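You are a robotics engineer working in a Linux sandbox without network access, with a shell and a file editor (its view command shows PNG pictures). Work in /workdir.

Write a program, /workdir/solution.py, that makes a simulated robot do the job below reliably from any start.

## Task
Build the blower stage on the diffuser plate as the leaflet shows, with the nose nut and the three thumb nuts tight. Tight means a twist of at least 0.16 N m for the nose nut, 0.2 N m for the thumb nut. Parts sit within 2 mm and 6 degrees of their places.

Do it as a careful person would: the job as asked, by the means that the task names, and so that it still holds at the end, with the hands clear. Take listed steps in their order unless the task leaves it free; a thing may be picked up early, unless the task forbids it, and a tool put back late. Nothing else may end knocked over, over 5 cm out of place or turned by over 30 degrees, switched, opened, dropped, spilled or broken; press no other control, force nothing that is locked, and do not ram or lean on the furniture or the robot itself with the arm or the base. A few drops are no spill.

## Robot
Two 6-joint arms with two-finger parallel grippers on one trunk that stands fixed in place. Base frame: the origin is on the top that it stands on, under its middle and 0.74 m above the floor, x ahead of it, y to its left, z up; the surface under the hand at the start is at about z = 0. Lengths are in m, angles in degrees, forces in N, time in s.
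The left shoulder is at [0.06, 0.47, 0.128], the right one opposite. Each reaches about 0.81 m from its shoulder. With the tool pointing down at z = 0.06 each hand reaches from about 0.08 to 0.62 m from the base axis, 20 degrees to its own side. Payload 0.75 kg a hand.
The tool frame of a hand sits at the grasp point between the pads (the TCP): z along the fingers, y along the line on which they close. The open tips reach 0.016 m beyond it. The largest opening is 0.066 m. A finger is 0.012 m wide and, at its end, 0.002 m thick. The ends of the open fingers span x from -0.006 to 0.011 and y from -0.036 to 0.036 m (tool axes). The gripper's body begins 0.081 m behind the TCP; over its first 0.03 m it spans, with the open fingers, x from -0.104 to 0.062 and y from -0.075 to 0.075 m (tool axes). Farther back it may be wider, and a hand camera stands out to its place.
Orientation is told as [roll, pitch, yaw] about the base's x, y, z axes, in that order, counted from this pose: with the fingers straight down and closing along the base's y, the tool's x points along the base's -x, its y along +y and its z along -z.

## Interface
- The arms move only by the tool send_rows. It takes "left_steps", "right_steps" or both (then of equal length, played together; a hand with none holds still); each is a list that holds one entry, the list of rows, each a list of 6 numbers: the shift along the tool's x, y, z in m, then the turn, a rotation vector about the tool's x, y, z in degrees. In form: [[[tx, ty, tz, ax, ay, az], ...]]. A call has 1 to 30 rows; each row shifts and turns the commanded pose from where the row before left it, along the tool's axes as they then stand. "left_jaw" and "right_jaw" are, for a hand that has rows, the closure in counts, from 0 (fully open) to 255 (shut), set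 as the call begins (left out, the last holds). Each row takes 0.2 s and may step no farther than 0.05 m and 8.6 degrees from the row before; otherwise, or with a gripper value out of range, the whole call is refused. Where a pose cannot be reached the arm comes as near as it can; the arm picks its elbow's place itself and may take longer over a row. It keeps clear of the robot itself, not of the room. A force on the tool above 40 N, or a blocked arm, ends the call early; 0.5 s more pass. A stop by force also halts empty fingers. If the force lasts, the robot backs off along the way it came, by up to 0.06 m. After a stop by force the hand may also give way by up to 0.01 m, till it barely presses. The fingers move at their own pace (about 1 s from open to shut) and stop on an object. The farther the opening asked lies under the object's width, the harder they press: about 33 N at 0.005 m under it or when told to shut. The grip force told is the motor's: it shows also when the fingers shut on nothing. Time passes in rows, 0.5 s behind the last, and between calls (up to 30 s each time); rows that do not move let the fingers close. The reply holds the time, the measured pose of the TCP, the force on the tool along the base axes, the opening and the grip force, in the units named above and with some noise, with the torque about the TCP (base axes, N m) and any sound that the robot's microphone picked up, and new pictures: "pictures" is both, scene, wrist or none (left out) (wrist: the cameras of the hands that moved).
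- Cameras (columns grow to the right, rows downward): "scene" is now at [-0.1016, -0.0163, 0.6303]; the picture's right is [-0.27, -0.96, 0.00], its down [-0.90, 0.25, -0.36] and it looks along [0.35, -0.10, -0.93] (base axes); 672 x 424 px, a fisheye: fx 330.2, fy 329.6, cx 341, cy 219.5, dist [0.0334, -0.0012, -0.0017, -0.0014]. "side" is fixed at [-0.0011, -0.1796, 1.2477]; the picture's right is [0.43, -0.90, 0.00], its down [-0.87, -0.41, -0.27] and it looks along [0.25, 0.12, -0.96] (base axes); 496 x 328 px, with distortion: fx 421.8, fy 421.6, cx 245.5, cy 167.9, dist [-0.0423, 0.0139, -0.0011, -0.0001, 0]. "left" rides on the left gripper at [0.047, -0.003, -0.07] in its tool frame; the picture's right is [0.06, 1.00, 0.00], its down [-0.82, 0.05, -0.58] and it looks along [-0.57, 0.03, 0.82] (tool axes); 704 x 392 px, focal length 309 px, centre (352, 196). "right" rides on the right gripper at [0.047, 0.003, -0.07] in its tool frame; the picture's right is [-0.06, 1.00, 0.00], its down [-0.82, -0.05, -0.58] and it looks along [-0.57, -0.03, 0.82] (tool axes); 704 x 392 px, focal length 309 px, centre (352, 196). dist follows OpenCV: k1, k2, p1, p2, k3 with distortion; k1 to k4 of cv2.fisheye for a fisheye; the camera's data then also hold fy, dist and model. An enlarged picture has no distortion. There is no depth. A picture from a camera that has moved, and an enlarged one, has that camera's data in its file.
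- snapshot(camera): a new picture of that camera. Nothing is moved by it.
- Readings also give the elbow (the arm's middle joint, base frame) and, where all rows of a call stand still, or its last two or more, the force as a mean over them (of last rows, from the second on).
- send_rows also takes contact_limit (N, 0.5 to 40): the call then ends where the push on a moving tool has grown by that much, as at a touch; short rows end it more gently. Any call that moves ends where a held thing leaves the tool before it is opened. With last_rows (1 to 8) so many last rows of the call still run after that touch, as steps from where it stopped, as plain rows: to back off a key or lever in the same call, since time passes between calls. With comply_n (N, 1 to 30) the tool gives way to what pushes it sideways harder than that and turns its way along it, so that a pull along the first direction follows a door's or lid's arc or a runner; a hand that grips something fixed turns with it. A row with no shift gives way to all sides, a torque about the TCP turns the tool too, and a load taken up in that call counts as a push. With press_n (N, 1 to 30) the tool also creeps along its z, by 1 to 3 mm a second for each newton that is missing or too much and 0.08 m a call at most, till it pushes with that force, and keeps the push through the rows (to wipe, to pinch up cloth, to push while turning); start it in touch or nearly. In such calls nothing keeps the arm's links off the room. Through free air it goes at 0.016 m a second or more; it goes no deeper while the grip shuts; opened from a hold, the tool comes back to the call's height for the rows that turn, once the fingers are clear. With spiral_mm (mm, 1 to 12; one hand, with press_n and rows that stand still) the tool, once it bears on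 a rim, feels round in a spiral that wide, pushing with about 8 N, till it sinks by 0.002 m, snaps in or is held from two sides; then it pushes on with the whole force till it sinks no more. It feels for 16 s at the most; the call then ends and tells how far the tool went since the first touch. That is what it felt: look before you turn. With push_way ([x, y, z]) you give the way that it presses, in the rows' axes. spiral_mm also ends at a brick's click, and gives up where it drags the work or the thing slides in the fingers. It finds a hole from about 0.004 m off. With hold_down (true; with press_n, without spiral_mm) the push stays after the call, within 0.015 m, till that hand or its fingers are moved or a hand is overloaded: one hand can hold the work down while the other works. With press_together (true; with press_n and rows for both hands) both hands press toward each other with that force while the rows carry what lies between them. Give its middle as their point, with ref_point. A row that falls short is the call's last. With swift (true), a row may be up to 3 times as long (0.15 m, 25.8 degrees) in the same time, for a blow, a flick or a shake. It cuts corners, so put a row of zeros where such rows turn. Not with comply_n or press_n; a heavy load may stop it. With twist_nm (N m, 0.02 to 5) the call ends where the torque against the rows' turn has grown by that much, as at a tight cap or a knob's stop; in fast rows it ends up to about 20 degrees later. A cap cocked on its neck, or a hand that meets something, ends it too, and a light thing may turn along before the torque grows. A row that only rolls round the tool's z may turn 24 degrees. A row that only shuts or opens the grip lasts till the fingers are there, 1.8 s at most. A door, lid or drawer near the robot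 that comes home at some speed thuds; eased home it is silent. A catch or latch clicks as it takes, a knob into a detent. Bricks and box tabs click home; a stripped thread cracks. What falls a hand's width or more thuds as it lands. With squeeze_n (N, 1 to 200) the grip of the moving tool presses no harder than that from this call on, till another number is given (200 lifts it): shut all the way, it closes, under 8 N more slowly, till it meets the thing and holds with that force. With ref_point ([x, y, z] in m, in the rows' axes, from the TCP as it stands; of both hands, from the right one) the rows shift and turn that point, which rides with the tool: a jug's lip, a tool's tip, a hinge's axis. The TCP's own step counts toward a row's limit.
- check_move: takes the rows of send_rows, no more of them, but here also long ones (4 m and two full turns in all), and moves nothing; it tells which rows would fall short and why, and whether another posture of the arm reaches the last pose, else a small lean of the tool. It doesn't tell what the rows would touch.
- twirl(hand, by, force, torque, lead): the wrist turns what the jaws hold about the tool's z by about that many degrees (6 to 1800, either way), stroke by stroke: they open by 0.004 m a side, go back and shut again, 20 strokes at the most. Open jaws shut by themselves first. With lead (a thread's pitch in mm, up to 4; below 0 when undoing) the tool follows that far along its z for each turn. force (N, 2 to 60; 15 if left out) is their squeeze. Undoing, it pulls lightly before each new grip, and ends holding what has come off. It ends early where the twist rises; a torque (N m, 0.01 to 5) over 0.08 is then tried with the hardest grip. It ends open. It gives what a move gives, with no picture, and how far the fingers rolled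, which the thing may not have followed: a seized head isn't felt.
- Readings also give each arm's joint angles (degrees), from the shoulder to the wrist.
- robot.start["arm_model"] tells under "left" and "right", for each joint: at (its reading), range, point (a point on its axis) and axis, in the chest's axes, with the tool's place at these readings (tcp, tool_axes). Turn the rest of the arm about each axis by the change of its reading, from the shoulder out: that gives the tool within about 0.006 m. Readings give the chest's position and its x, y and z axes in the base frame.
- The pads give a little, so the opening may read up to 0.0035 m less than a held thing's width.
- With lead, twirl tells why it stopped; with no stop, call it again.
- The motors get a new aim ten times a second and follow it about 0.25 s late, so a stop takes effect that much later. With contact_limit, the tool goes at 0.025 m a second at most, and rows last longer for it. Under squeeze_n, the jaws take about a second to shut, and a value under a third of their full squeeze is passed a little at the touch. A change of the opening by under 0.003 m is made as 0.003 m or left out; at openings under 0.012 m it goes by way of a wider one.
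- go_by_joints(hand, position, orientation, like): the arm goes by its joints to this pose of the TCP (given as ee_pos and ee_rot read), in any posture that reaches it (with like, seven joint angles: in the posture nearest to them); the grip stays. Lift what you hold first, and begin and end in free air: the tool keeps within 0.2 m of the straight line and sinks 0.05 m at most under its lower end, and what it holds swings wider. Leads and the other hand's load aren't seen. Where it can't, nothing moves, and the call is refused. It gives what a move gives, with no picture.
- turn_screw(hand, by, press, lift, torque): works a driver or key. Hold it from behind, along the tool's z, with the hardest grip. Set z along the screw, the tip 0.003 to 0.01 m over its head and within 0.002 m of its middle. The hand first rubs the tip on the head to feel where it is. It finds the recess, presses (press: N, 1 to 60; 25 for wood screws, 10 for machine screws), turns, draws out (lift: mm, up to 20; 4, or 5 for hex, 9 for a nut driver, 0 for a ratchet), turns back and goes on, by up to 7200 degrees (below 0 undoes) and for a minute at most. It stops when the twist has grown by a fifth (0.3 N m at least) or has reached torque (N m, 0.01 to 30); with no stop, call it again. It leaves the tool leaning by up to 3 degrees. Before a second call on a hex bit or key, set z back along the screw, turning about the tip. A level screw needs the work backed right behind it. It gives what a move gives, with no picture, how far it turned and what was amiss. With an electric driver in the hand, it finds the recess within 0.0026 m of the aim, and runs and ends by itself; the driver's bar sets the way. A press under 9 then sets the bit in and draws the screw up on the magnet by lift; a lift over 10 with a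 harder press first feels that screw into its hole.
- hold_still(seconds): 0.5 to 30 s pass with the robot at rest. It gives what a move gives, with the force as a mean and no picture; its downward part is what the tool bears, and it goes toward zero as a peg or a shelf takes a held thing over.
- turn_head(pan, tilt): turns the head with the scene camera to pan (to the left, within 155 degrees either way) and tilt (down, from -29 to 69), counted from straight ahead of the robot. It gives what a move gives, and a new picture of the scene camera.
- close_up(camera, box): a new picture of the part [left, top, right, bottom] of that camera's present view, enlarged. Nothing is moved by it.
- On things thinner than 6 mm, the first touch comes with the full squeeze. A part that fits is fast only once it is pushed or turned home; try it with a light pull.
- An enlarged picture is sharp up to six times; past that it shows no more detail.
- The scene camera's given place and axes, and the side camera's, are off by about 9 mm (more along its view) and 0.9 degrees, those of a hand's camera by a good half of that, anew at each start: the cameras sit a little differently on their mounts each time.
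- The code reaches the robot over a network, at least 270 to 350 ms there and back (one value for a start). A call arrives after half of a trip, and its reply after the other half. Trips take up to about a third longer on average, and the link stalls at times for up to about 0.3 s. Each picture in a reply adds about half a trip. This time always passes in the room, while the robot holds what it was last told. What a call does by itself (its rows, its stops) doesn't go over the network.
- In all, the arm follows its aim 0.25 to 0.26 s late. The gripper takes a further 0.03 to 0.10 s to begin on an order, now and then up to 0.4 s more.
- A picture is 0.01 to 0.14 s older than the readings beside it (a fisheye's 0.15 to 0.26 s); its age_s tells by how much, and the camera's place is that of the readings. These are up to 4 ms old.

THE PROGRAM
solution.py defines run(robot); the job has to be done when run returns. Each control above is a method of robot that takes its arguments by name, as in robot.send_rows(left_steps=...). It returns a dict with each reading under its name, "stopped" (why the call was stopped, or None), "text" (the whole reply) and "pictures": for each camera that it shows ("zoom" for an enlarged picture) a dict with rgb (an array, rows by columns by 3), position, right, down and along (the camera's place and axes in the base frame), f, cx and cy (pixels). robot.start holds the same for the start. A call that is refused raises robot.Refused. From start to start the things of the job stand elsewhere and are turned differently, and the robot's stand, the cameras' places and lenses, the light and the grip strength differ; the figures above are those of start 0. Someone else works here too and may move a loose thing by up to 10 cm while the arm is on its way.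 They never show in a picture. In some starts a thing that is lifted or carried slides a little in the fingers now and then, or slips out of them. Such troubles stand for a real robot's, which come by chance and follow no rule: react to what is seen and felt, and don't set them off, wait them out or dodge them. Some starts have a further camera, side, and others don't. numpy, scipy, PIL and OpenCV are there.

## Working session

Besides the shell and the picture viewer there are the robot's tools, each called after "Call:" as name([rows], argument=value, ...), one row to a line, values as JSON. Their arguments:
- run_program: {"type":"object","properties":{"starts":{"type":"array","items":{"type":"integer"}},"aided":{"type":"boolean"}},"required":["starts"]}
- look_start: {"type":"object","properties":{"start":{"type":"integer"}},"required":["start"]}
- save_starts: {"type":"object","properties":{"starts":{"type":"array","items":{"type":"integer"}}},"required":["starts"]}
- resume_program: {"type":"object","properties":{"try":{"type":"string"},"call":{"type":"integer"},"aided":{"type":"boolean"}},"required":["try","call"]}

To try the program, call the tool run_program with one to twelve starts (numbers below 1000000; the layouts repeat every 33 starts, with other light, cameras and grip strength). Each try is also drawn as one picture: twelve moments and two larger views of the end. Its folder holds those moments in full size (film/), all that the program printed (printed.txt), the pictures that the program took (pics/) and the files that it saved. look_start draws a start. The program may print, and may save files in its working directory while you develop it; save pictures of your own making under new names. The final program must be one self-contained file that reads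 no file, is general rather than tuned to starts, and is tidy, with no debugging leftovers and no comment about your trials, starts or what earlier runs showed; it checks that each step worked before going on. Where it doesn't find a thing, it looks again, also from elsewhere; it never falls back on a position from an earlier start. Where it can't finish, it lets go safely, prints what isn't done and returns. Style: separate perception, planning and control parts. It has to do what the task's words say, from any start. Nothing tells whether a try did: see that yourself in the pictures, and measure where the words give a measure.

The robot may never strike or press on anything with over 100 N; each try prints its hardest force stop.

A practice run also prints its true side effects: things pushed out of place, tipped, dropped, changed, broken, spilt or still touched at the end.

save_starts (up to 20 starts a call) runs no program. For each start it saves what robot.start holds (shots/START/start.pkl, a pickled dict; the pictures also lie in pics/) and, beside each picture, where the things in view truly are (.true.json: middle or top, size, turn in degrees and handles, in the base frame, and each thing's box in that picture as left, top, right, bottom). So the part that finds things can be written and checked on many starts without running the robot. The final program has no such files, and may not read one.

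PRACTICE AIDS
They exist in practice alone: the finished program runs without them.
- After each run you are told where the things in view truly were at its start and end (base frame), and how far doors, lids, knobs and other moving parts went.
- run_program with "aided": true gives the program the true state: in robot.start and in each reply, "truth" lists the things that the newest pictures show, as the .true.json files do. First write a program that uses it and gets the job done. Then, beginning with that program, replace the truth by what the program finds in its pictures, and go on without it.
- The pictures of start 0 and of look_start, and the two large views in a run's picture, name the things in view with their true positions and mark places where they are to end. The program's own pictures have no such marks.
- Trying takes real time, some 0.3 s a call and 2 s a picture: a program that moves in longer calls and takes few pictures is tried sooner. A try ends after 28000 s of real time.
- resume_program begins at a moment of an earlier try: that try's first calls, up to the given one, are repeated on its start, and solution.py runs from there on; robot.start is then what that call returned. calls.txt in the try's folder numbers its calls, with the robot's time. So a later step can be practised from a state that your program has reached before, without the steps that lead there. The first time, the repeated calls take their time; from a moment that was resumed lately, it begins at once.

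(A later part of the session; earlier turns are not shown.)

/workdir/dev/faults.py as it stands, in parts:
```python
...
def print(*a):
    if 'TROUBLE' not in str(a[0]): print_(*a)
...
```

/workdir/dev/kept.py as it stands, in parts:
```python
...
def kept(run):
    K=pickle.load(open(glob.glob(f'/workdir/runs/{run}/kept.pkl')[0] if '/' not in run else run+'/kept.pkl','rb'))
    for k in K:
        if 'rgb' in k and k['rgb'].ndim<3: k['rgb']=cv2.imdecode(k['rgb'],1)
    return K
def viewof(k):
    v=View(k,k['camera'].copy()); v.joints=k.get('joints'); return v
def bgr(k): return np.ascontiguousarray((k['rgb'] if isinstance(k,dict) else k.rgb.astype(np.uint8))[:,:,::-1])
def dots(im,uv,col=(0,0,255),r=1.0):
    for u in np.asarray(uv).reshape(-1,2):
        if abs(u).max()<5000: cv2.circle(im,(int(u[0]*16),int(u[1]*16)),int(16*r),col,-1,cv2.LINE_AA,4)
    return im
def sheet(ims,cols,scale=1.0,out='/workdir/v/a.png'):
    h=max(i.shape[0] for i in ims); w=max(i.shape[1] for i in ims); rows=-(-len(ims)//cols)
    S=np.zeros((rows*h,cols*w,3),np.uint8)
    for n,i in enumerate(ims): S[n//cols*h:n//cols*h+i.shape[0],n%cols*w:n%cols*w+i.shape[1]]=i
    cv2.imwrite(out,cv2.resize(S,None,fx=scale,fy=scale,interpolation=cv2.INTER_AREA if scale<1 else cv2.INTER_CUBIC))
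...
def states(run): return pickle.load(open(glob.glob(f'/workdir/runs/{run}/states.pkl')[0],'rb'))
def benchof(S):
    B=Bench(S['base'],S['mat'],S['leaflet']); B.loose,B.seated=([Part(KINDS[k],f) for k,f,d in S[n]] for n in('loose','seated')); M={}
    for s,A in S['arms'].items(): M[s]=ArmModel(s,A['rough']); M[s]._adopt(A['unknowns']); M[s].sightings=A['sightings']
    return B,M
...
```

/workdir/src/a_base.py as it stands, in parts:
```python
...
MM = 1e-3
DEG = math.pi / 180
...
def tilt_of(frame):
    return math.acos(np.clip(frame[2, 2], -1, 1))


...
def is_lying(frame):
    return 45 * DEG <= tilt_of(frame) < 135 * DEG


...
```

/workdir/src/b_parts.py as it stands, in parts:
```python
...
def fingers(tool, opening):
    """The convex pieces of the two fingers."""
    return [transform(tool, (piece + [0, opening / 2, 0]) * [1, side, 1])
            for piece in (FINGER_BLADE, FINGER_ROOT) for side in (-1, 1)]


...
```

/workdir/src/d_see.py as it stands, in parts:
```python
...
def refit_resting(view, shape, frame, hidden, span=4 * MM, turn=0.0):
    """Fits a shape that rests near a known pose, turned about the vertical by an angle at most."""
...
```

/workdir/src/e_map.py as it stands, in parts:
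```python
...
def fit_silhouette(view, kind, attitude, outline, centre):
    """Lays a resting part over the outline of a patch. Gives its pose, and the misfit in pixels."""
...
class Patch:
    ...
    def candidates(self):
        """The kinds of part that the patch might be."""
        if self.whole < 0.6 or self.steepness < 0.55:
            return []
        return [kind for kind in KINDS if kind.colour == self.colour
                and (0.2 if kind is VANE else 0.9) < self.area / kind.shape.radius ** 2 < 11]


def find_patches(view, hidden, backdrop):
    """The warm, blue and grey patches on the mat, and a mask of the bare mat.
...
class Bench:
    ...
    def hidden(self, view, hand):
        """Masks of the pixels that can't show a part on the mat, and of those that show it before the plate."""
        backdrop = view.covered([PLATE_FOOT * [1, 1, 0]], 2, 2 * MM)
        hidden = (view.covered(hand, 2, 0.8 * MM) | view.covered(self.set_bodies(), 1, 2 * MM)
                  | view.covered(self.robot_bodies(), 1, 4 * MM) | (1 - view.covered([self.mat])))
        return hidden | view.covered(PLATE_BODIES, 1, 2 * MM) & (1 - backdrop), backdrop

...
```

Call:
run_program(starts=[66,67,68,69,70,71,72,73,74,76,77,80])

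```text
start 66: the program ran to its end; ended at 2075 s after 922 calls; force stops 0; side effects: none; picture: runs/042_start66/film.png
truly, at the start (base frame, m): diffuser vane middle [0.275, 0.259, 0.011], turned 97.0 degrees; diffuser vane middle [0.163, -0.071, 0.011], turned 149.0 degrees; diffuser vane middle [0.205, 0.182, 0.011], turned 92.0 degrees; diffuser vane middle [0.257, 0.445, 0.011], turned -103.0 degrees; diffuser vane middle [0.059, 0.068, 0.011], turned -85.0 degrees; diffuser vane middle [0.218, 0.232, 0.011], turned -6.0 degrees; diffuser vane middle [0.209, 0.397, 0.011], turned 137.0 degrees; diffuser vane middle [0.436, -0.143, 0.011], turned -77.0 degrees; diffuser vane middle [0.086, 0.226, 0.011], turned -164.0 degrees; shaft collar middle [0.102, 0.343, 0.005], turned -175.0 degrees; labyrinth seal middle [0.381, 0.28, 0.006], turned 106.0 degrees; stage impeller middle [0.505, 0.375, 0.023], turned 130.0 degrees; inlet shroud middle [0.397, -0.417, 0.023], turned -137.0 degrees; spacer sleeve middle [0.158, -0.174, 0.008], turned 70.0 degrees; spacer sleeve middle [0.087, -0.3, 0.008], turned -27.0 degrees; spacer sleeve middle [0.45, -0.068, 0.008], turned -170.0 degrees
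truly, at the end (base frame, m): diffuser vane middle [0.37, -0.002, 0.055], turned 55.0 degrees; diffuser vane middle [0.323, 0.059, 0.055], turned 135.0 degrees; diffuser vane middle [0.358, 0.037, 0.055], turned 95.0 degrees; diffuser vane middle [0.278, -0.051, 0.055], turned -65.0 degrees; diffuser vane middle [0.355, -0.041, 0.055], turned 15.0 degrees; diffuser vane middle [0.282, 0.054, 0.055], turned 175.0 degrees; diffuser vane middle [0.252, -0.018, 0.055], turned -105.0 degrees; diffuser vane middle [0.318, -0.06, 0.055], turned -25.0 degrees; diffuser vane middle [0.254, 0.022, 0.055], turned -145.0 degrees; shaft collar middle [0.31, 0.0, 0.041], turned 61.0 degrees; labyrinth seal middle [0.31, 0.0, 0.038], turned 161.0 degrees; stage impeller middle [0.31, 0.0, 0.069], turned 66.0 degrees; inlet shroud middle [0.323, -0.001, 0.089], turned -90.0 degrees; spacer sleeve middle [0.263, -0.082, 0.058], turned 100.0 degrees; spacer sleeve middle [0.263, 0.081, 0.058], turned 33.0 degrees; spacer sleeve middle [0.404, 0.0, 0.058], turned -141.0 degrees
   273 #112 TROUBLE the left arm was stopped: stopped in row 1 (left hand): the held thing left the tool; the commanded pose is no
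   397 #179 TROUBLE the diffuser vane is no longer where it was
   732 #330 TROUBLE the left arm was stopped: it fell short
  1425 #724 TROUBLE the left arm was stopped: stopped in row 5 (left hand): the held thing left the tool; the commanded pose is no
  2063 #920 GIVEN UP no thumb nut was found that can be brought to its seat
['fit 1 x thumb nut']
clock 2074.5 calls 923 pics 181 real 5535 cpu 121 seated 19

start 67: the program ran to its end; ended at 2572 s after 1016 calls; force stops 0; side effects: none; picture: runs/042_start67/film.png
truly, at the start (base frame, m): diffuser vane middle [0.159, 0.129, 0.011], turned 115.0 degrees; diffuser vane middle [0.39, 0.185, 0.011], turned 157.0 degrees; diffuser vane middle [0.203, -0.273, 0.011], turned -135.0 degrees; diffuser vane middle [0.335, -0.288, 0.011], turned 170.0 degrees; diffuser vane middle [0.138, 0.359, 0.011], turned 85.0 degrees; diffuser vane middle [0.451, -0.113, 0.011], turned 93.0 degrees; diffuser vane middle [0.253, 0.426, 0.011], turned 24.0 degrees; diffuser vane middle [0.097, 0.123, 0.011], turned -132.0 degrees; diffuser vane middle [0.352, 0.022, 0.011], turned -1.0 degrees; shaft collar middle [0.193, 0.188, 0.005], turned 50.0 degrees; labyrinth seal middle [0.368, 0.1, 0.006], turned 41.0 degrees; stage impeller middle [0.436, 0.283, 0.023], turned -126.0 degrees; inlet shroud middle [0.441, -0.496, 0.023], turned 102.0 degrees; spacer sleeve middle [0.152, -0.38, 0.008], turned -77.0 degrees; spacer sleeve middle [0.268, -0.399, 0.008], turned -30.0 degrees; spacer sleeve middle [0.384, -0.234, 0.008], turned -124.0 degrees
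truly, at the end (base frame, m): diffuser vane middle [0.37, -0.102, 0.055], turned 54.0 degrees; diffuser vane middle [0.254, -0.077, 0.055], turned -144.0 degrees; diffuser vane middle [0.323, -0.041, 0.055], turned 135.0 degrees; diffuser vane middle [0.358, -0.063, 0.055], turned 95.0 degrees; diffuser vane middle [0.282, -0.047, 0.055], turned 175.0 degrees; diffuser vane middle [0.278, -0.151, 0.055], turned -65.0 degrees; diffuser vane middle [0.355, -0.14, 0.055], turned 15.0 degrees; labyrinth seal middle [0.31, -0.1, 0.038], turned 70.0 degrees; stage impeller middle [0.31, -0.1, 0.069], turned -67.0 degrees; inlet shroud middle [0.303, -0.089, 0.089], turned 30.0 degrees; nose nut middle [0.31, -0.1, 0.105], turned -172.0 degrees; thumb nut middle [0.153, -0.118, 0.008], turned 55.0 degrees; thumb nut middle [0.263, -0.181, 0.08], turned -119.0 degrees; thumb nut middle [0.263, -0.018, 0.08], turned 74.0 degrees
  1342 #645 TROUBLE the inlet shroud did not go in
  1402 #680 TROUBLE the right arm was stopped: stopped in row 6 (right hand): the held thing left the tool; the commanded pose is 
  2565 #1015 GIVEN UP no thumb nut was found that can be brought to its seat
['fit 1 x thumb nut']
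clock 2571.3 calls 1017 pics 288 real 6369 cpu 104 seated 19

start 68: the program ran to its end; ended at 1607 s after 828 calls; force stops 0; side effects: none; picture: runs/042_start68/film.png
truly, at the start (base frame, m): diffuser vane middle [0.338, 0.149, 0.011], turned 3.0 degrees; diffuser vane middle [0.258, 0.164, 0.011], turned -100.0 degrees; diffuser vane middle [0.345, 0.228, 0.011], turned -121.0 degrees; diffuser vane middle [0.413, 0.145, 0.011], turned -133.0 degrees; diffuser vane middle [0.291, 0.223, 0.011], turned -77.0 degrees; diffuser vane middle [0.389, 0.091, 0.011], turned 25.0 degrees; diffuser vane middle [0.393, -0.202, 0.011], turned -133.0 degrees; diffuser vane middle [0.409, 0.299, 0.011], turned 44.0 degrees; diffuser vane middle [0.332, 0.095, 0.011], turned -75.0 degrees; shaft collar middle [0.454, 0.049, 0.005], turned -56.0 degrees; labyrinth seal middle [0.147, 0.19, 0.006], turned -13.0 degrees; stage impeller middle [0.048, 0.256, 0.023], turned 125.0 degrees; inlet shroud middle [0.402, -0.495, 0.023], turned 163.0 degrees; spacer sleeve middle [0.168, -0.365, 0.008], turned -12.0 degrees; spacer sleeve middle [0.128, -0.013, 0.008], turned 177.0 degrees; spacer sleeve middle [0.255, -0.186, 0.008], turned -178.0 degrees
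truly, at the end (base frame, m): diffuser vane middle [0.37, -0.053, 0.055], turned 55.0 degrees; diffuser vane middle [0.254, -0.027, 0.055], turned -145.0 degrees; diffuser vane middle [0.358, -0.014, 0.055], turned 95.0 degrees; diffuser vane middle [0.323, 0.008, 0.055], turned 135.0 degrees; diffuser vane middle [0.282, 0.004, 0.055], turned 175.0 degrees; diffuser vane middle [0.355, -0.091, 0.055], turned 15.0 degrees; diffuser vane middle [0.318, -0.11, 0.055], turned -25.0 degrees; diffuser vane middle [0.278, -0.101, 0.055], turned -65.0 degrees; shaft collar middle [0.31, -0.05, 0.041], turned -87.0 degrees; labyrinth seal middle [0.31, -0.05, 0.038], turned -75.0 degrees; stage impeller middle [0.31, -0.05, 0.069], turned 127.0 degrees; inlet shroud middle [0.323, -0.051, 0.089], turned -90.0 degrees; spacer sleeve middle [0.404, -0.05, 0.058], turned 108.0 degrees; nose nut middle [0.31, -0.05, 0.105], turned 143.0 degrees; thumb nut middle [0.404, -0.05, 0.08], turned -55.0 degrees; thumb nut middle [0.263, -0.131, 0.08], turned 44.0 degrees
   311 #147 TROUBLE the left arm was stopped: stopped in row 8 (left hand): the held thing left the tool; the commanded pose is no
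[]
clock 1606.7 calls 829 pics 131 real 4785 cpu 76 seated 20

start 69: the program ran to its end; ended at 1551 s after 808 calls; force stops 0; side effects: none; picture: runs/042_start69/film.png
truly, at the start (base frame, m): diffuser vane middle [0.266, 0.074, 0.011], turned -162.0 degrees; diffuser vane middle [0.393, 0.142, 0.011], turned -87.0 degrees; diffuser vane middle [0.208, 0.246, 0.011], turned -172.0 degrees; diffuser vane middle [0.202, 0.325, 0.011], turned 105.0 degrees; diffuser vane middle [0.382, 0.427, 0.011], turned -94.0 degrees; diffuser vane middle [0.222, 0.164, 0.011], turned -26.0 degrees; diffuser vane middle [0.427, -0.177, 0.011], turned -106.0 degrees; diffuser vane middle [0.48, -0.184, 0.011], turned 28.0 degrees; diffuser vane middle [0.356, 0.055, 0.011], turned 119.0 degrees; shaft collar middle [0.092, 0.193, 0.005], turned -122.0 degrees; labyrinth seal middle [0.199, 0.093, 0.006], turned 163.0 degrees; stage impeller middle [0.363, 0.275, 0.023], turned -138.0 degrees; inlet shroud middle [0.379, -0.491, 0.023], turned 136.0 degrees; spacer sleeve middle [0.477, -0.085, 0.008], turned 125.0 degrees; spacer sleeve middle [0.329, -0.304, 0.008], turned -118.0 degrees; spacer sleeve middle [0.123, -0.283, 0.008], turned -138.0 degrees
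truly, at the end (base frame, m): diffuser vane middle [0.282, -0.046, 0.055], turned 175.0 degrees; diffuser vane middle [0.254, -0.077, 0.055], turned -145.0 degrees; diffuser vane middle [0.278, -0.151, 0.055], turned -65.0 degrees; diffuser vane middle [0.37, -0.103, 0.055], turned 55.0 degrees; diffuser vane middle [0.358, -0.064, 0.055], turned 95.0 degrees; diffuser vane middle [0.252, -0.118, 0.055], turned -105.0 degrees; diffuser vane middle [0.354, -0.141, 0.055], turned 15.0 degrees; diffuser vane middle [0.318, -0.16, 0.055], turned -25.0 degrees; diffuser vane middle [0.323, -0.042, 0.055], turned 135.0 degrees; shaft collar middle [0.31, -0.1, 0.041], turned 29.0 degrees; labyrinth seal middle [0.31, -0.1, 0.038], turned 160.0 degrees; stage impeller middle [0.31, -0.1, 0.069], turned -79.0 degrees; inlet shroud middle [0.323, -0.101, 0.089], turned -90.0 degrees; spacer sleeve middle [0.404, -0.1, 0.058], turned 102.0 degrees; nose nut middle [0.31, -0.1, 0.105], turned 136.0 degrees; thumb nut middle [0.263, -0.181, 0.08], turned -90.0 degrees
   462 #231 TROUBLE the diffuser vane is no longer where it was
[]
clock 1550.8 calls 809 pics 131 real 4670 cpu 78 seated 20

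start 70: the program ran to its end; ended at 1613 s after 810 calls; force stops 0; side effects: none; picture: runs/042_start70/film.png
truly, at the start (base frame, m): diffuser vane middle [0.252, -0.163, 0.011], turned -135.0 degrees; diffuser vane middle [0.222, 0.499, 0.011], turned 141.0 degrees; diffuser vane middle [0.472, 0.165, 0.011], turned 145.0 degrees; diffuser vane middle [0.339, 0.262, 0.011], turned -180.0 degrees; diffuser vane middle [0.162, 0.039, 0.011], turned -72.0 degrees; diffuser vane middle [0.508, 0.295, 0.011], turned -109.0 degrees; diffuser vane middle [0.485, 0.062, 0.011], turned 119.0 degrees; diffuser vane middle [0.267, 0.395, 0.011], turned -61.0 degrees; diffuser vane middle [0.279, 0.327, 0.011], turned -132.0 degrees; shaft collar middle [0.284, 0.191, 0.005], turned 167.0 degrees; labyrinth seal middle [0.108, 0.321, 0.006], turned -73.0 degrees; stage impeller middle [0.432, 0.485, 0.023], turned 119.0 degrees; inlet shroud middle [0.467, -0.404, 0.023], turned -112.0 degrees; spacer sleeve middle [0.308, 0.138, 0.008], turned -116.0 degrees; spacer sleeve middle [0.185, -0.242, 0.008], turned -112.0 degrees; spacer sleeve middle [0.269, -0.209, 0.008], turned 34.0 degrees
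truly, at the end (base frame, m): diffuser vane middle [0.278, -0.051, 0.055], turned -65.0 degrees; diffuser vane middle [0.355, -0.041, 0.055], turned 15.0 degrees; diffuser vane middle [0.254, 0.023, 0.055], turned -145.0 degrees; diffuser vane middle [0.323, 0.06, 0.055], turned 136.0 degrees; diffuser vane middle [0.318, -0.06, 0.055], turned -25.0 degrees; diffuser vane middle [0.253, -0.018, 0.055], turned -105.0 degrees; diffuser vane middle [0.282, 0.054, 0.055], turned 175.0 degrees; diffuser vane middle [0.358, 0.036, 0.055], turned 95.0 degrees; shaft collar middle [0.31, 0.0, 0.041], turned 136.0 degrees; labyrinth seal middle [0.31, 0.0, 0.038], turned -134.0 degrees; inlet shroud middle [0.324, 0.0, 0.089], turned -90.0 degrees; spacer sleeve middle [0.263, 0.082, 0.058], turned -86.0 degrees; spacer sleeve middle [0.404, 0.0, 0.058], turned 158.0 degrees; spacer sleeve middle [0.263, -0.082, 0.058], turned -86.0 degrees; nose nut middle [0.31, 0.0, 0.105], turned 45.0 degrees; thumb nut middle [0.404, 0.0, 0.08], turned -53.0 degrees
[]
clock 1612.7 calls 811 pics 127 real 4802 cpu 64 seated 20

start 71: the program ran to its end; ended at 1644 s after 855 calls; force stops 0; side effects: none; picture: runs/042_start71/film.png
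truly, at the start (base frame, m): diffuser vane middle [0.05, 0.079, 0.011], turned -171.0 degrees; diffuser vane middle [0.443, 0.333, 0.011], turned -179.0 degrees; diffuser vane middle [0.308, 0.207, 0.011], turned -105.0 degrees; diffuser vane middle [0.35, 0.121, 0.011], turned 133.0 degrees; diffuser vane middle [0.584, 0.422, 0.011], turned -55.0 degrees; diffuser vane middle [0.26, 0.208, 0.011], turned 150.0 degrees; diffuser vane middle [0.332, 0.27, 0.011], turned -32.0 degrees; diffuser vane middle [0.494, 0.094, 0.011], turned -45.0 degrees; diffuser vane middle [0.312, 0.325, 0.011], turned 59.0 degrees; shaft collar middle [0.089, -0.051, 0.005], turned -40.0 degrees; labyrinth seal middle [0.374, 0.191, 0.006], turned 111.0 degrees; stage impeller middle [0.471, 0.247, 0.023], turned -74.0 degrees; inlet shroud middle [0.478, -0.374, 0.023], turned 163.0 degrees; spacer sleeve middle [0.147, -0.232, 0.008], turned 96.0 degrees; spacer sleeve middle [0.267, -0.453, 0.008], turned -171.0 degrees; spacer sleeve middle [0.438, -0.198, 0.008], turned -14.0 degrees
truly, at the end (base frame, m): diffuser vane middle [0.318, -0.06, 0.055], turned -25.0 degrees; diffuser vane middle [0.278, -0.051, 0.055], turned -65.0 degrees; diffuser vane middle [0.252, -0.018, 0.055], turned -105.0 degrees; diffuser vane middle [0.355, -0.04, 0.055], turned 15.0 degrees; diffuser vane middle [0.371, -0.003, 0.055], turned 55.0 degrees; diffuser vane middle [0.282, 0.054, 0.055], turned 175.0 degrees; diffuser vane middle [0.323, 0.06, 0.055], turned 135.0 degrees; diffuser vane middle [0.358, 0.037, 0.055], turned 95.0 degrees; shaft collar middle [0.31, 0.0, 0.041], turned 49.0 degrees; labyrinth seal middle [0.31, 0.0, 0.038], turned 23.0 degrees; stage impeller middle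 [0.31, 0.0, 0.069], turned -46.0 degrees; inlet shroud middle [0.323, -0.001, 0.089], turned -90.0 degrees; spacer sleeve middle [0.404, 0.0, 0.058], turned 4.0 degrees; nose nut middle [0.31, 0.0, 0.105], turned 129.0 degrees; thumb nut middle [0.404, 0.0, 0.08], turned -161.0 degrees; thumb nut middle [0.263, 0.082, 0.08], turned 177.0 degrees
[]
clock 1643.9 calls 856 pics 129 real 4920 cpu 72 seated 20

start 72: the program ran to its end; ended at 1452 s after 746 calls; force stops 0; side effects: none; picture: runs/042_start72/film.png
truly, at the start (base frame, m): diffuser vane middle [0.467, 0.082, 0.011], turned 160.0 degrees; diffuser vane middle [0.469, 0.197, 0.011], turned 151.0 degrees; diffuser vane middle [0.299, 0.288, 0.011], turned 111.0 degrees; diffuser vane middle [0.288, 0.087, 0.011], turned -104.0 degrees; diffuser vane middle [0.438, 0.42, 0.011], turned 32.0 degrees; diffuser vane middle [0.286, 0.149, 0.011], turned -82.0 degrees; diffuser vane middle [0.167, 0.055, 0.011], turned -80.0 degrees; diffuser vane middle [0.479, -0.13, 0.011], turned 156.0 degrees; diffuser vane middle [0.242, 0.05, 0.011], turned -74.0 degrees; shaft collar middle [0.288, 0.209, 0.005], turned -8.0 degrees; labyrinth seal middle [0.41, 0.092, 0.006], turned 5.0 degrees; stage impeller middle [0.41, 0.3, 0.023], turned -129.0 degrees; inlet shroud middle [0.437, -0.459, 0.023], turned -83.0 degrees; spacer sleeve middle [0.451, -0.188, 0.008], turned 33.0 degrees; spacer sleeve middle [0.405, -0.249, 0.008], turned -74.0 degrees; spacer sleeve middle [0.158, -0.561, 0.008], turned 24.0 degrees
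truly, at the end (base frame, m): diffuser vane middle [0.254, -0.077, 0.055], turned -144.0 degrees; diffuser vane middle [0.371, -0.102, 0.055], turned 55.0 degrees; diffuser vane middle [0.282, -0.046, 0.055], turned 175.0 degrees; diffuser vane middle [0.323, -0.041, 0.055], turned 135.0 degrees; diffuser vane middle [0.355, -0.141, 0.055], turned 15.0 degrees; diffuser vane middle [0.318, -0.16, 0.055], turned -25.0 degrees; diffuser vane middle [0.358, -0.063, 0.055], turned 95.0 degrees; diffuser vane middle [0.252, -0.119, 0.055], turned -105.0 degrees; shaft collar middle [0.31, -0.1, 0.041], turned 142.0 degrees; labyrinth seal middle [0.31, -0.1, 0.038], turned -25.0 degrees; stage impeller middle [0.31, -0.1, 0.069], turned 109.0 degrees; inlet shroud middle [0.322, -0.1, 0.089], turned -90.0 degrees; spacer sleeve middle [0.404, -0.1, 0.058], turned 84.0 degrees; nose nut middle [0.31, -0.1, 0.105], turned 104.0 degrees; thumb nut middle [0.263, -0.019, 0.08], turned 22.0 degrees; thumb nut middle [0.404, -0.1, 0.08], turned -70.0 degrees
[]
clock 1451.6 calls 747 pics 124 real 4443 cpu 68 seated 20

start 73: the program ran to its end; ended at 18 s after 6 calls; force stops 0; side effects: none; picture: runs/042_start73/film.png
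truly, at the start (base frame, m): diffuser vane middle [0.182, 0.292, 0.011], turned -4.0 degrees; diffuser vane middle [0.47, -0.066, 0.011], turned 171.0 degrees; diffuser vane middle [0.165, -0.043, 0.011], turned -85.0 degrees; diffuser vane middle [0.435, -0.245, 0.011], turned 48.0 degrees; diffuser vane middle [0.441, 0.079, 0.011], turned -67.0 degrees; diffuser vane middle [0.231, 0.121, 0.011], turned -46.0 degrees; diffuser vane middle [0.13, 0.35, 0.011], turned 179.0 degrees; diffuser vane middle [0.17, 0.153, 0.011], turned 87.0 degrees; diffuser vane middle [0.07, 0.273, 0.011], turned 153.0 degrees; shaft collar middle [0.155, 0.042, 0.005], turned 74.0 degrees; labyrinth seal middle [0.488, 0.0, 0.006], turned 128.0 degrees; stage impeller middle [0.078, 0.111, 0.023], turned 6.0 degrees; inlet shroud middle [0.53, -0.477, 0.023], turned -68.0 degrees; spacer sleeve middle [0.166, -0.114, 0.008], turned -40.0 degrees; spacer sleeve middle [0.298, -0.448, 0.008], turned 9.0 degrees; nose nut middle [0.486, 0.278, 0.011], turned 104.0 degrees
truly, at the end (base frame, m): diffuser vane middle [0.182, 0.292, 0.011], turned -4.0 degrees; diffuser vane middle [0.47, -0.066, 0.011], turned 171.0 degrees; diffuser vane middle [0.165, -0.043, 0.011], turned -85.0 degrees; diffuser vane middle [0.435, -0.245, 0.011], turned 48.0 degrees; diffuser vane middle [0.441, 0.079, 0.011], turned -67.0 degrees; diffuser vane middle [0.231, 0.121, 0.011], turned -46.0 degrees; diffuser vane middle [0.13, 0.35, 0.011], turned 179.0 degrees; diffuser vane middle [0.17, 0.153, 0.011], turned 87.0 degrees; diffuser vane middle [0.07, 0.273, 0.011], turned 153.0 degrees; shaft collar middle [0.155, 0.042, 0.005], turned 74.0 degrees; labyrinth seal middle [0.488, 0.0, 0.006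], turned 128.0 degrees; stage impeller middle [0.078, 0.111, 0.023], turned 6.0 degrees; inlet shroud middle [0.53, -0.477, 0.023], turned -68.0 degrees; spacer sleeve middle [0.12, -0.362, 0.008], turned 53.0 degrees; spacer sleeve middle [0.166, -0.114, 0.008], turned -40.0 degrees; spacer sleeve middle [0.298, -0.448, 0.008], turned 9.0 degrees
    18 #6 GIVEN UP the left hand's camera did not make out the plate
    18 #6 TROUBLE no free way was found for the left arm
    18 #6 TROUBLE no free way was found for the left arm
    18 #6 TROUBLE no free way was found for the left arm
The left arm was not parked: no free way was found for the left arm.
['fit 9 x diffuser vane', 'fit 1 x shaft collar', 'fit 1 x labyrinth seal', 'fit 1 x impeller', 'fit 1 x nose nut', 'fit 3 x spacer sleeve', 'fit 1 x inlet shroud', 'fit 3 x thumb nut']
clock 17.9 calls 7 pics 2 real 57 cpu 3 seated 0

start 74: the program ran to its end; ended at 1627 s after 840 calls; force stops 0; side effects: none; picture: runs/042_start74/film.png
truly, at the start (base frame, m): diffuser vane middle [0.291, 0.131, 0.011], turned 57.0 degrees; diffuser vane middle [0.077, 0.075, 0.011], turned -64.0 degrees; diffuser vane middle [0.279, 0.053, 0.011], turned -136.0 degrees; diffuser vane middle [0.457, -0.204, 0.011], turned 29.0 degrees; diffuser vane middle [0.35, 0.074, 0.011], turned -116.0 degrees; diffuser vane middle [0.068, 0.339, 0.011], turned 1.0 degrees; diffuser vane middle [0.242, 0.216, 0.011], turned 114.0 degrees; diffuser vane middle [0.395, 0.144, 0.011], turned -150.0 degrees; diffuser vane middle [0.19, 0.358, 0.011], turned -161.0 degrees; shaft collar middle [0.479, 0.159, 0.005], turned -123.0 degrees; labyrinth seal middle [0.384, 0.418, 0.006], turned 113.0 degrees; stage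 impeller middle [0.351, 0.251, 0.023], turned 115.0 degrees; inlet shroud middle [0.461, -0.484, 0.023], turned 87.0 degrees; spacer sleeve middle [0.317, -0.443, 0.008], turned -124.0 degrees; spacer sleeve middle [0.119, -0.091, 0.008], turned -136.0 degrees; spacer sleeve middle [0.239, -0.25, 0.008], turned -102.0 degrees
truly, at the end (base frame, m): diffuser vane middle [0.358, -0.062, 0.055], turned 95.0 degrees; diffuser vane middle [0.278, -0.151, 0.055], turned -65.0 degrees; diffuser vane middle [0.323, -0.041, 0.055], turned 135.0 degrees; diffuser vane middle [0.318, -0.16, 0.055], turned -25.0 degrees; diffuser vane middle [0.282, -0.047, 0.055], turned 175.0 degrees; diffuser vane middle [0.252, -0.118, 0.055], turned -105.0 degrees; diffuser vane middle [0.37, -0.103, 0.055], turned 55.0 degrees; diffuser vane middle [0.254, -0.078, 0.055], turned -145.0 degrees; diffuser vane middle [0.354, -0.141, 0.055], turned 15.0 degrees; labyrinth seal middle [0.31, -0.1, 0.038], turned 142.0 degrees; stage impeller middle [0.31, -0.1, 0.069], turned -179.0 degrees; inlet shroud middle [0.303, -0.089, 0.089], turned 30.0 degrees; spacer sleeve middle [0.404, -0.1, 0.058], turned -153.0 degrees; spacer sleeve middle [0.263, -0.182, 0.058], turned -166.0 degrees; spacer sleeve middle [0.263, -0.019, 0.058], turned -162.0 degrees; nose nut middle [0.31, -0.1, 0.105], turned 54.0 degrees
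[]
clock 1626.6 calls 841 pics 130 real 4762 cpu 74 seated 20

start 76: the program ran to its end; ended at 1713 s after 876 calls; force stops 0; side effects: none; picture: runs/042_start76/film.png
truly, at the start (base frame, m): diffuser vane middle [0.218, 0.14, 0.011], turned 155.0 degrees; diffuser vane middle [0.453, 0.035, 0.011], turned 57.0 degrees; diffuser vane middle [0.428, 0.251, 0.011], turned -37.0 degrees; diffuser vane middle [0.122, -0.083, 0.011], turned 28.0 degrees; diffuser vane middle [0.068, 0.282, 0.011], turned 130.0 degrees; diffuser vane middle [0.25, 0.186, 0.011], turned 157.0 degrees; diffuser vane middle [0.395, -0.252, 0.011], turned 150.0 degrees; diffuser vane middle [0.102, 0.018, 0.011], turned 114.0 degrees; diffuser vane middle [0.309, 0.337, 0.011], turned 1.0 degrees; shaft collar middle [0.154, -0.141, 0.005], turned -44.0 degrees; labyrinth seal middle [0.344, 0.253, 0.006], turned 68.0 degrees; stage impeller middle [0.369, 0.147, 0.023], turned -87.0 degrees; inlet shroud middle [0.369, -0.449, 0.023], turned 180.0 degrees; spacer sleeve middle [0.269, 0.141, 0.008], turned -93.0 degrees; spacer sleeve middle [0.177, -0.329, 0.008], turned 112.0 degrees; spacer sleeve middle [0.436, -0.304, 0.008], turned 88.0 degrees
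truly, at the end (base frame, m): diffuser vane middle [0.323, -0.041, 0.055], turned 135.0 degrees; diffuser vane middle [0.282, -0.047, 0.055], turned 175.0 degrees; diffuser vane middle [0.357, -0.063, 0.055], turned 95.0 degrees; diffuser vane middle [0.318, -0.16, 0.055], turned -25.0 degrees; diffuser vane middle [0.254, -0.077, 0.055], turned -145.0 degrees; diffuser vane middle [0.355, -0.14, 0.055], turned 16.0 degrees; diffuser vane middle [0.253, -0.119, 0.055], turned -105.0 degrees; shaft collar middle [0.31, -0.1, 0.041], turned -44.0 degrees; labyrinth seal middle [0.31, -0.1, 0.038], turned -20.0 degrees; stage impeller middle [0.31, -0.1, 0.069], turned 145.0 degrees; inlet shroud middle [0.322, -0.1, 0.089], turned -90.0 degrees; spacer sleeve middle [0.404, -0.1, 0.058], turned -95.0 degrees; spacer sleeve middle [0.263, -0.019, 0.058], turned -158.0 degrees; spacer sleeve middle [0.263, -0.182, 0.058], turned 88.0 degrees; nose nut middle [0.31, -0.1, 0.105], turned 167.0 degrees; thumb nut middle [0.263, -0.181, 0.08], turned 172.0 degrees
   148 #54 TROUBLE the right arm was stopped: stopped in row 1 (right hand): the held thing left the tool; the commanded pose is n
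   290 #126 TROUBLE the diffuser vane is no longer where it was
   566 #261 TROUBLE the right arm was stopped: stopped in row 5 (right hand): the held thing left the tool; the commanded pose is 
   794 #388 TROUBLE the left arm was stopped: stopped in row 1 (left hand): the held thing left the tool; the commanded pose is no
[]
clock 1713.1 calls 877 pics 144 real 4991 cpu 106 seated 20

start 77: the program ran to its end; ended at 1568 s after 788 calls; force stops 0; side effects: none; picture: runs/042_start77/film.png
truly, at the start (base frame, m): diffuser vane middle [0.453, 0.173, 0.011], turned -113.0 degrees; diffuser vane middle [0.222, 0.406, 0.011], turned 28.0 degrees; diffuser vane middle [0.45, -0.073, 0.011], turned 59.0 degrees; diffuser vane middle [0.132, 0.049, 0.011], turned -26.0 degrees; diffuser vane middle [0.29, 0.212, 0.011], turned -157.0 degrees; diffuser vane middle [0.243, 0.282, 0.011], turned -50.0 degrees; diffuser vane middle [0.128, -0.044, 0.011], turned -95.0 degrees; diffuser vane middle [0.375, 0.177, 0.011], turned -161.0 degrees; diffuser vane middle [0.182, 0.287, 0.011], turned -139.0 degrees; shaft collar middle [0.381, 0.312, 0.005], turned 127.0 degrees; labyrinth seal middle [0.163, 0.172, 0.006], turned -112.0 degrees; stage impeller middle [0.529, 0.42, 0.023], turned 72.0 degrees; inlet shroud middle [0.384, -0.365, 0.023], turned -2.0 degrees; spacer sleeve middle [0.157, -0.373, 0.008], turned 65.0 degrees; spacer sleeve middle [0.109, -0.157, 0.008], turned -88.0 degrees; spacer sleeve middle [0.426, -0.136, 0.008], turned 39.0 degrees
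truly, at the end (base frame, m): diffuser vane middle [0.323, 0.06, 0.055], turned 135.0 degrees; diffuser vane middle [0.355, -0.041, 0.055], turned 15.0 degrees; diffuser vane middle [0.318, -0.06, 0.055], turned -25.0 degrees; diffuser vane middle [0.371, -0.002, 0.055], turned 55.0 degrees; diffuser vane middle [0.282, 0.053, 0.055], turned 175.0 degrees; diffuser vane middle [0.357, 0.037, 0.055], turned 95.0 degrees; diffuser vane middle [0.278, -0.051, 0.055], turned -65.0 degrees; diffuser vane middle [0.252, -0.018, 0.055], turned -105.0 degrees; diffuser vane middle [0.254, 0.023, 0.055], turned -145.0 degrees; shaft collar middle [0.309, 0.0, 0.041], turned -141.0 degrees; labyrinth seal middle [0.31, 0.0, 0.038], turned 8.0 degrees; stage impeller middle [0.31, 0.0, 0.069], turned 102.0 degrees; inlet shroud middle [0.303, -0.012, 0.089], turned 150.0 degrees; nose nut middle [0.31, 0.0, 0.105], turned -106.0 degrees; thumb nut middle [0.263, 0.081, 0.08], turned -52.0 degrees; thumb nut middle [0.263, -0.081, 0.08], turned 2.0 degrees
   542 #255 TROUBLE the shaft collar is no longer where it was
   547 #257 TROUBLE the shaft collar is no longer where it was
[]
clock 1568.2 calls 789 pics 131 real 4701 cpu 62 seated 20

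start 80: the program ran to its end; ended at 1450 s after 767 calls; force stops 0; side effects: none; picture: runs/042_start80/film.png
truly, at the start (base frame, m): diffuser vane middle [0.398, 0.013, 0.011], turned -101.0 degrees; diffuser vane middle [0.004, 0.26, 0.011], turned 6.0 degrees; diffuser vane middle [0.068, 0.118, 0.011], turned -105.0 degrees; diffuser vane middle [0.148, -0.099, 0.011], turned 87.0 degrees; diffuser vane middle [0.392, 0.137, 0.011], turned -78.0 degrees; diffuser vane middle [0.489, 0.294, 0.011], turned -44.0 degrees; diffuser vane middle [0.163, 0.354, 0.011], turned -34.0 degrees; diffuser vane middle [0.352, 0.343, 0.011], turned 6.0 degrees; diffuser vane middle [0.302, 0.119, 0.011], turned 48.0 degrees; shaft collar middle [0.342, 0.392, 0.005], turned 102.0 degrees; labyrinth seal middle [0.335, 0.245, 0.006], turned 121.0 degrees; stage impeller middle [0.208, 0.242, 0.023], turned -127.0 degrees; inlet shroud middle [0.323, -0.48, 0.023], turned 66.0 degrees; spacer sleeve middle [0.118, -0.321, 0.008], turned -129.0 degrees; spacer sleeve middle [0.381, -0.199, 0.008], turned 179.0 degrees; spacer sleeve middle [0.12, 0.061, 0.008], turned 109.0 degrees
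truly, at the end (base frame, m): diffuser vane middle [0.228, -0.101, 0.055], turned -65.0 degrees; diffuser vane middle [0.32, -0.053, 0.055], turned 55.0 degrees; diffuser vane middle [0.268, -0.11, 0.055], turned -25.0 degrees; diffuser vane middle [0.304, -0.091, 0.055], turned 15.0 degrees; diffuser vane middle [0.273, 0.009, 0.055], turned 135.0 degrees; diffuser vane middle [0.202, -0.069, 0.055], turned -105.0 degrees; diffuser vane middle [0.232, 0.004, 0.055], turned 175.0 degrees; diffuser vane middle [0.308, -0.013, 0.055], turned 95.0 degrees; labyrinth seal middle [0.26, -0.05, 0.038], turned 31.0 degrees; stage impeller middle [0.26, -0.05, 0.069], turned -159.0 degrees; inlet shroud middle [0.254, -0.062, 0.089], turned 150.0 degrees; spacer sleeve middle [0.213, 0.031, 0.058], turned -130.0 degrees; spacer sleeve middle [0.354, -0.05, 0.058], turned 48.0 degrees; nose nut middle [0.26, -0.05, 0.105], turned 114.0 degrees; thumb nut middle [0.213, 0.031, 0.08], turned -68.0 degrees; thumb nut middle [0.213, -0.131, 0.08], turned -68.0 degrees
[]
clock 1449.5 calls 768 pics 128 real 4454 cpu 60 seated 20
```

```bash
cd /workdir; for s in 66 67; do echo == $s; awk '/TROUBLE/{n++} {a[NR]=$0; if(/held thing/)k=NR} END{for(i=k-4;i<=NR;i++) print a[i]}' runs/042_start$s/lines.txt | grep -v "^ *r \| sink \| held \| sight \| spiral" | cut -c1-170 | head -50; done; cat runs/042_start73/calls.txt | cut -c1-200; ls runs/042_start73/pics
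```

```text
== 66
  1395 #709   seated 0.65 [-0.1 -0.1  0.2  0.   0.  -0. ] v 126
  1395 #709 MOVE 34 thumb nut left lean 0 spin 330 w 26 from [-228.  -48.] to [-47.  81.  72.] cost 3.3
  1412 #714   confirm [0.63, 0.63] [1.4 0.1 0.1 0.  0.  0. ] v 127
  1421 #721   picked 24.6 3.1 elbow 69
  1441 #729   id grey 5.2 [-265.  -40.] ('thumb nut', 180) v 130
  1441 #729 searched 8 [0, 0, 0, 0, 0, 0, 0, 2]
  1441 #729 MOVE 36 thumb nut right lean 0 spin 270 w 26 from [ -84. -450.] to [-160.   86.    0.] cost 4.0
  1456 #733   confirm [0.52, 0.51] [1.1 0.1 0.1 0.  0.  0. ] v 131
  1464 #739   picked 24.6 5.2 elbow 149
  1484 #746 MOVE 37 thumb nut left lean 0 spin 330 w 26 from [-162.   85.] to [-47.  81.  72.] cost 0.0
  1502 #750   confirm [0.69, 0.69] [0.3 0.3 0.1 0.  0.  0. ] v 132
  1512 #758   picked 24.6 4.5 elbow 105
   1544 #772   fast True [98.8, 98.8, 98.9, 98.9]
  1655 #829   seated 0.72 [ 0.   0.1  0.2  0.  -0.  -0. ] v 136
  1670 #833   id grey 3.6 [-264.  -42.] ('thumb nut', 180) v 138
  1670 #833 searched 40 [0, 0, 0, 0, 0, 0, 0, 1]
  1670 #833 RETRIEVAL ('left', 'lean', 22, 'spin', 234, 'w', 27, 'cost', np.float64(10.5))
  1692 #843   fast False [20.0, 19.9, 26.1, 26.2]
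  1694 #844   picked 24.6 10.2 elbow 50
  1714 #852   id grey 4.8 [ 60. 202.] ('spacer sleeve', 0) v 141
  2063 #920 searched 40 [0, 0, 0, 0, 0, 1, 0, 0]
  2063 #920 GIVEN UP no thumb nut was found that can be brought to its seat
== 67
  1384 #670   seated 0.68 [-0.7 -0.3  0.3 -0.2  0.2  0. ] v 159
  1384 #670 MOVE 24 thumb nut right lean 0 spin 30 w 26 from [-170.  101.] to [-47.  81.  72.] cost 0.0
  1392 #672   confirm [0.53, 0.53] [0.2 0.5 0.2 0.  0.  0. ] v 160
  1398 #677   picked 24.6 5.4 elbow 81
  1410 #684   id grey 4.5 [-157.  -19.] ('spacer sleeve', 0) v 162
  1419 #687   id grey 3.6 [-103. -276.] None v 164
  1419 #687   id grey 3.6 [-143. -274.] None v 164
  1447 #693   id grey 4.2 [ 118. -471.] None v 168
  1468 #698 searched 8 [0, 0, 0, 0, 0, 1, 0, 2]
  1540 #712 LUMP thumb nut hint [-163.  108.  132.] None v 172 182 state 26
  1540 #712 MOVE 27 thumb nut right lean 0 spin 120 w 26 from [ 115. -183.] to [-47.  81.  72.] cost 0.0
  1551 #714   confirm [0.51, 0.51] [-0.3 -0.3  0.1  0.   0.   0. ] v 182
  1560 #721   picked 24.2 4.1 elbow 99
   1583 #734   fast True [94.6, 94.6, 94.5, 94.5]
  1673 #778   seated 0.54 [-0.2 -0.1  0.1 -0.  -0.   0. ] v 185
  1673 #778 MOVE 28 thumb nut right lean 22 spin 0 w 26 from [-130. -366.] to [  77. -160.    0.] cost 7.8
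  1683 #781   confirm [0.3, 0.52] [-1.9  0.4  0.1  0.   0.   0. ] v 186
  1691 #787   picked 24.6 5.3 elbow 146
  1702 #793 MOVE 29 thumb nut right lean 0 spin 90 w 26 from [  75. -158.] to [-47. -81.  72.] cost 0.0
  1708 #795   confirm [0.55, 0.55] [ 0.5 -0.3  0.   0.   0.   0. ] v 187
  1714 #800   picked 24.6 3.0 elbow 105
   1742 #813   fast True [93.4, 93.4, 93.4, 93.4]
  1834 #859   seated 0.52 [ 0.1  0.2  0.1 -0.   0.   0. ] v 191
  1850 #863   id grey 5.5 [ 115. -471.] None v 193
  2033 #904   id grey 3.0 [-200. -629.] None v 216
  2205 #941 searched 40 [0, 0, 0, 0, 0, 1, 0, 0]
  2528 #1008   id grey 2.7 [-136. -292.] None v 283
  2528 #1008   id grey 2.8 [-130. -269.] None v 283
  2565 #1015 searched 40 [0, 0, 0, 0, 0, 1, 0, 0]
  2565 #1015 GIVEN UP no thumb nut was found that can be brought to its seat
1 2.1 s go_by_joints
2 4.6 s go_by_joints
3 6.3 s turn_head
4 7.2 s close_up
5 12.8 s send_rows
6 17.9 s send_rows
000_left.json
000_left.png
000_right.json
000_right.png
000_scene.json
000_scene.png
000_side.json
000_side.png
003_scene.json
003_scene.png
004_zoom.json
004_zoom.png
005_left.json
005_left.png
007_left.json
007_left.png
```

View /workdir/runs/042_start66/film.png

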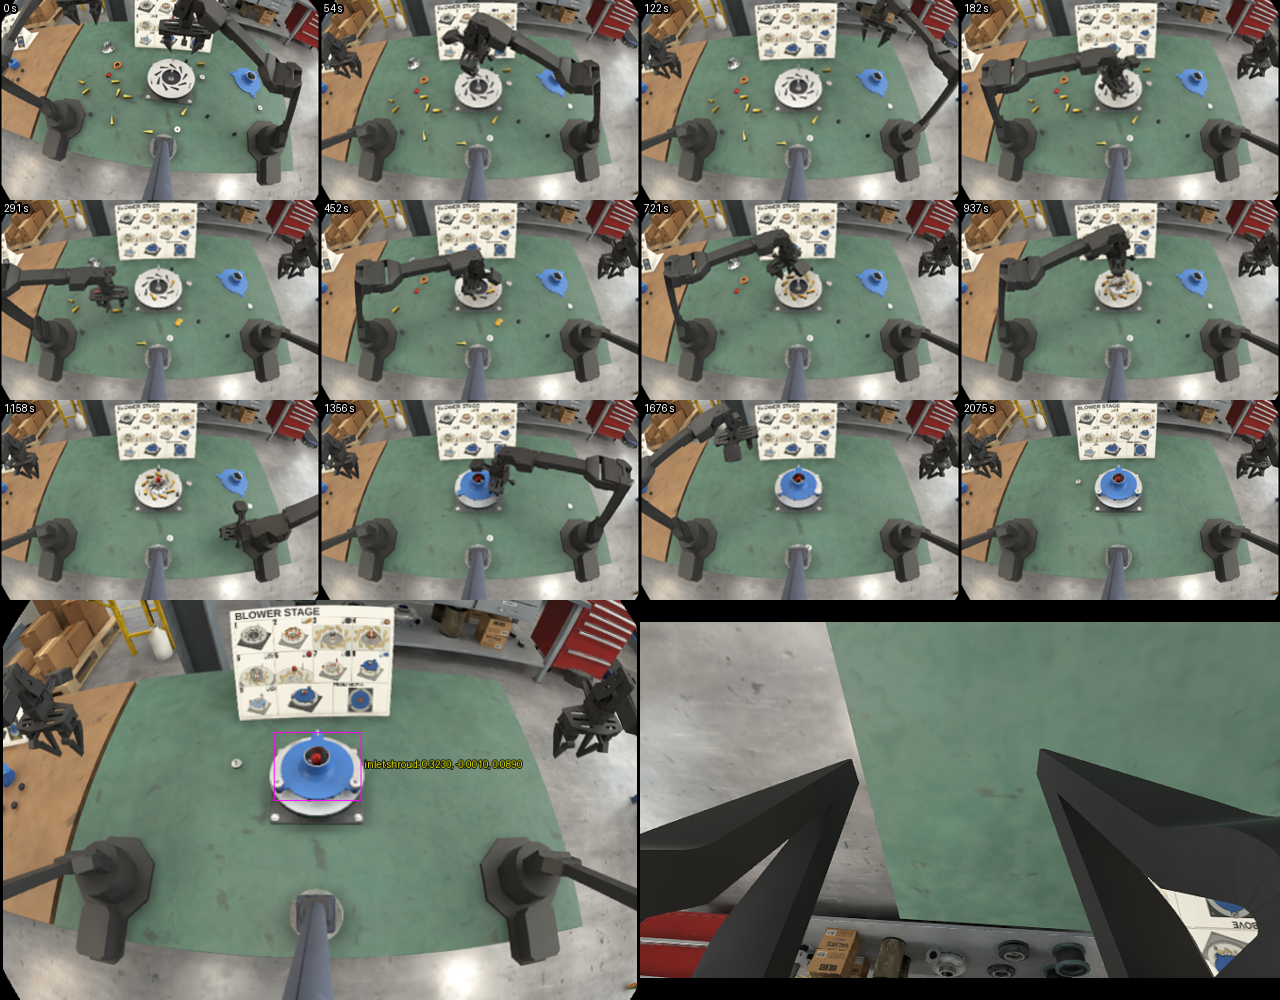

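```bash
cd /workdir; cat > /tmp/t66.py <<'EOF'
exec(open('/workdir/dev/kept.py').read())
ims=[]
for run,i in (('042_start66',141),('042_start67',162),('042_start66',130)):
    K=kept(run); k=K[i]; B,M=benchof(states(run)[k['state']-1][1]); v=viewof(k); hand=fingers(k['tool'],k['opening'])
    hid,bd=B.hidden(v,hand); pa,bare=find_patches(v,hid,bd); im=bgr(v)
    for p in pa:
        print(run,p.colour,round(p.whole,2),round(p.steepness,2),round(p.area*1e6),[c.name for c in p.candidates()])
        dots(im,p.outline,(255,0,255))
        for kind in p.candidates():
            for a in kind.attitudes:
                f,m=fit_silhouette(v,kind,a,p.outline,p.centre); fit=refit_resting(v,kind.shape,f,hid,9*MM,5*DEG*is_lying(a))
                print('   ',kind.name,round(tilt_of(a)/DEG),round(m,2),round(fit.share,2))
    ims.append(im); del K
sheet(ims,2,.8)
EOF
python3 /tmp/t66.py
```

```text
042_start66 grey 1.0 0.95 502 ['shaft collar', 'spacer sleeve', 'thumb nut']
    shaft collar 0 1.77 0.3
    shaft collar 90 1.86 0.24
    spacer sleeve 0 1.84 0.74
    spacer sleeve 90 1.84 0.21
    thumb nut 0 1.3 0.37
    thumb nut 90 1.27 0.2
    thumb nut 180 1.19 0.67
042_start67 grey 1.0 0.91 553 ['shaft collar', 'spacer sleeve', 'thumb nut']
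    shaft collar 0 1.77 0.18
    shaft collar 90 1.78 0.25
    spacer sleeve 0 1.86 0.71
    spacer sleeve 90 1.78 0.24
    thumb nut 0 0.99 0.28
    thumb nut 90 1.22 0.28
    thumb nut 180 0.92 0.59
042_start66 grey 0.68 0.98 445 ['shaft collar', 'spacer sleeve', 'thumb nut']
    shaft collar 0 1.6 0.2
    shaft collar 90 1.78 0.2
    spacer sleeve 0 1.8 0.86
    spacer sleeve 90 1.68 0.28
    thumb nut 0 0.96 0.55
    thumb nut 90 1.37 0.29
    thumb nut 180 0.82 0.79
042_start66 grey 0.5 0.97 159 []
```

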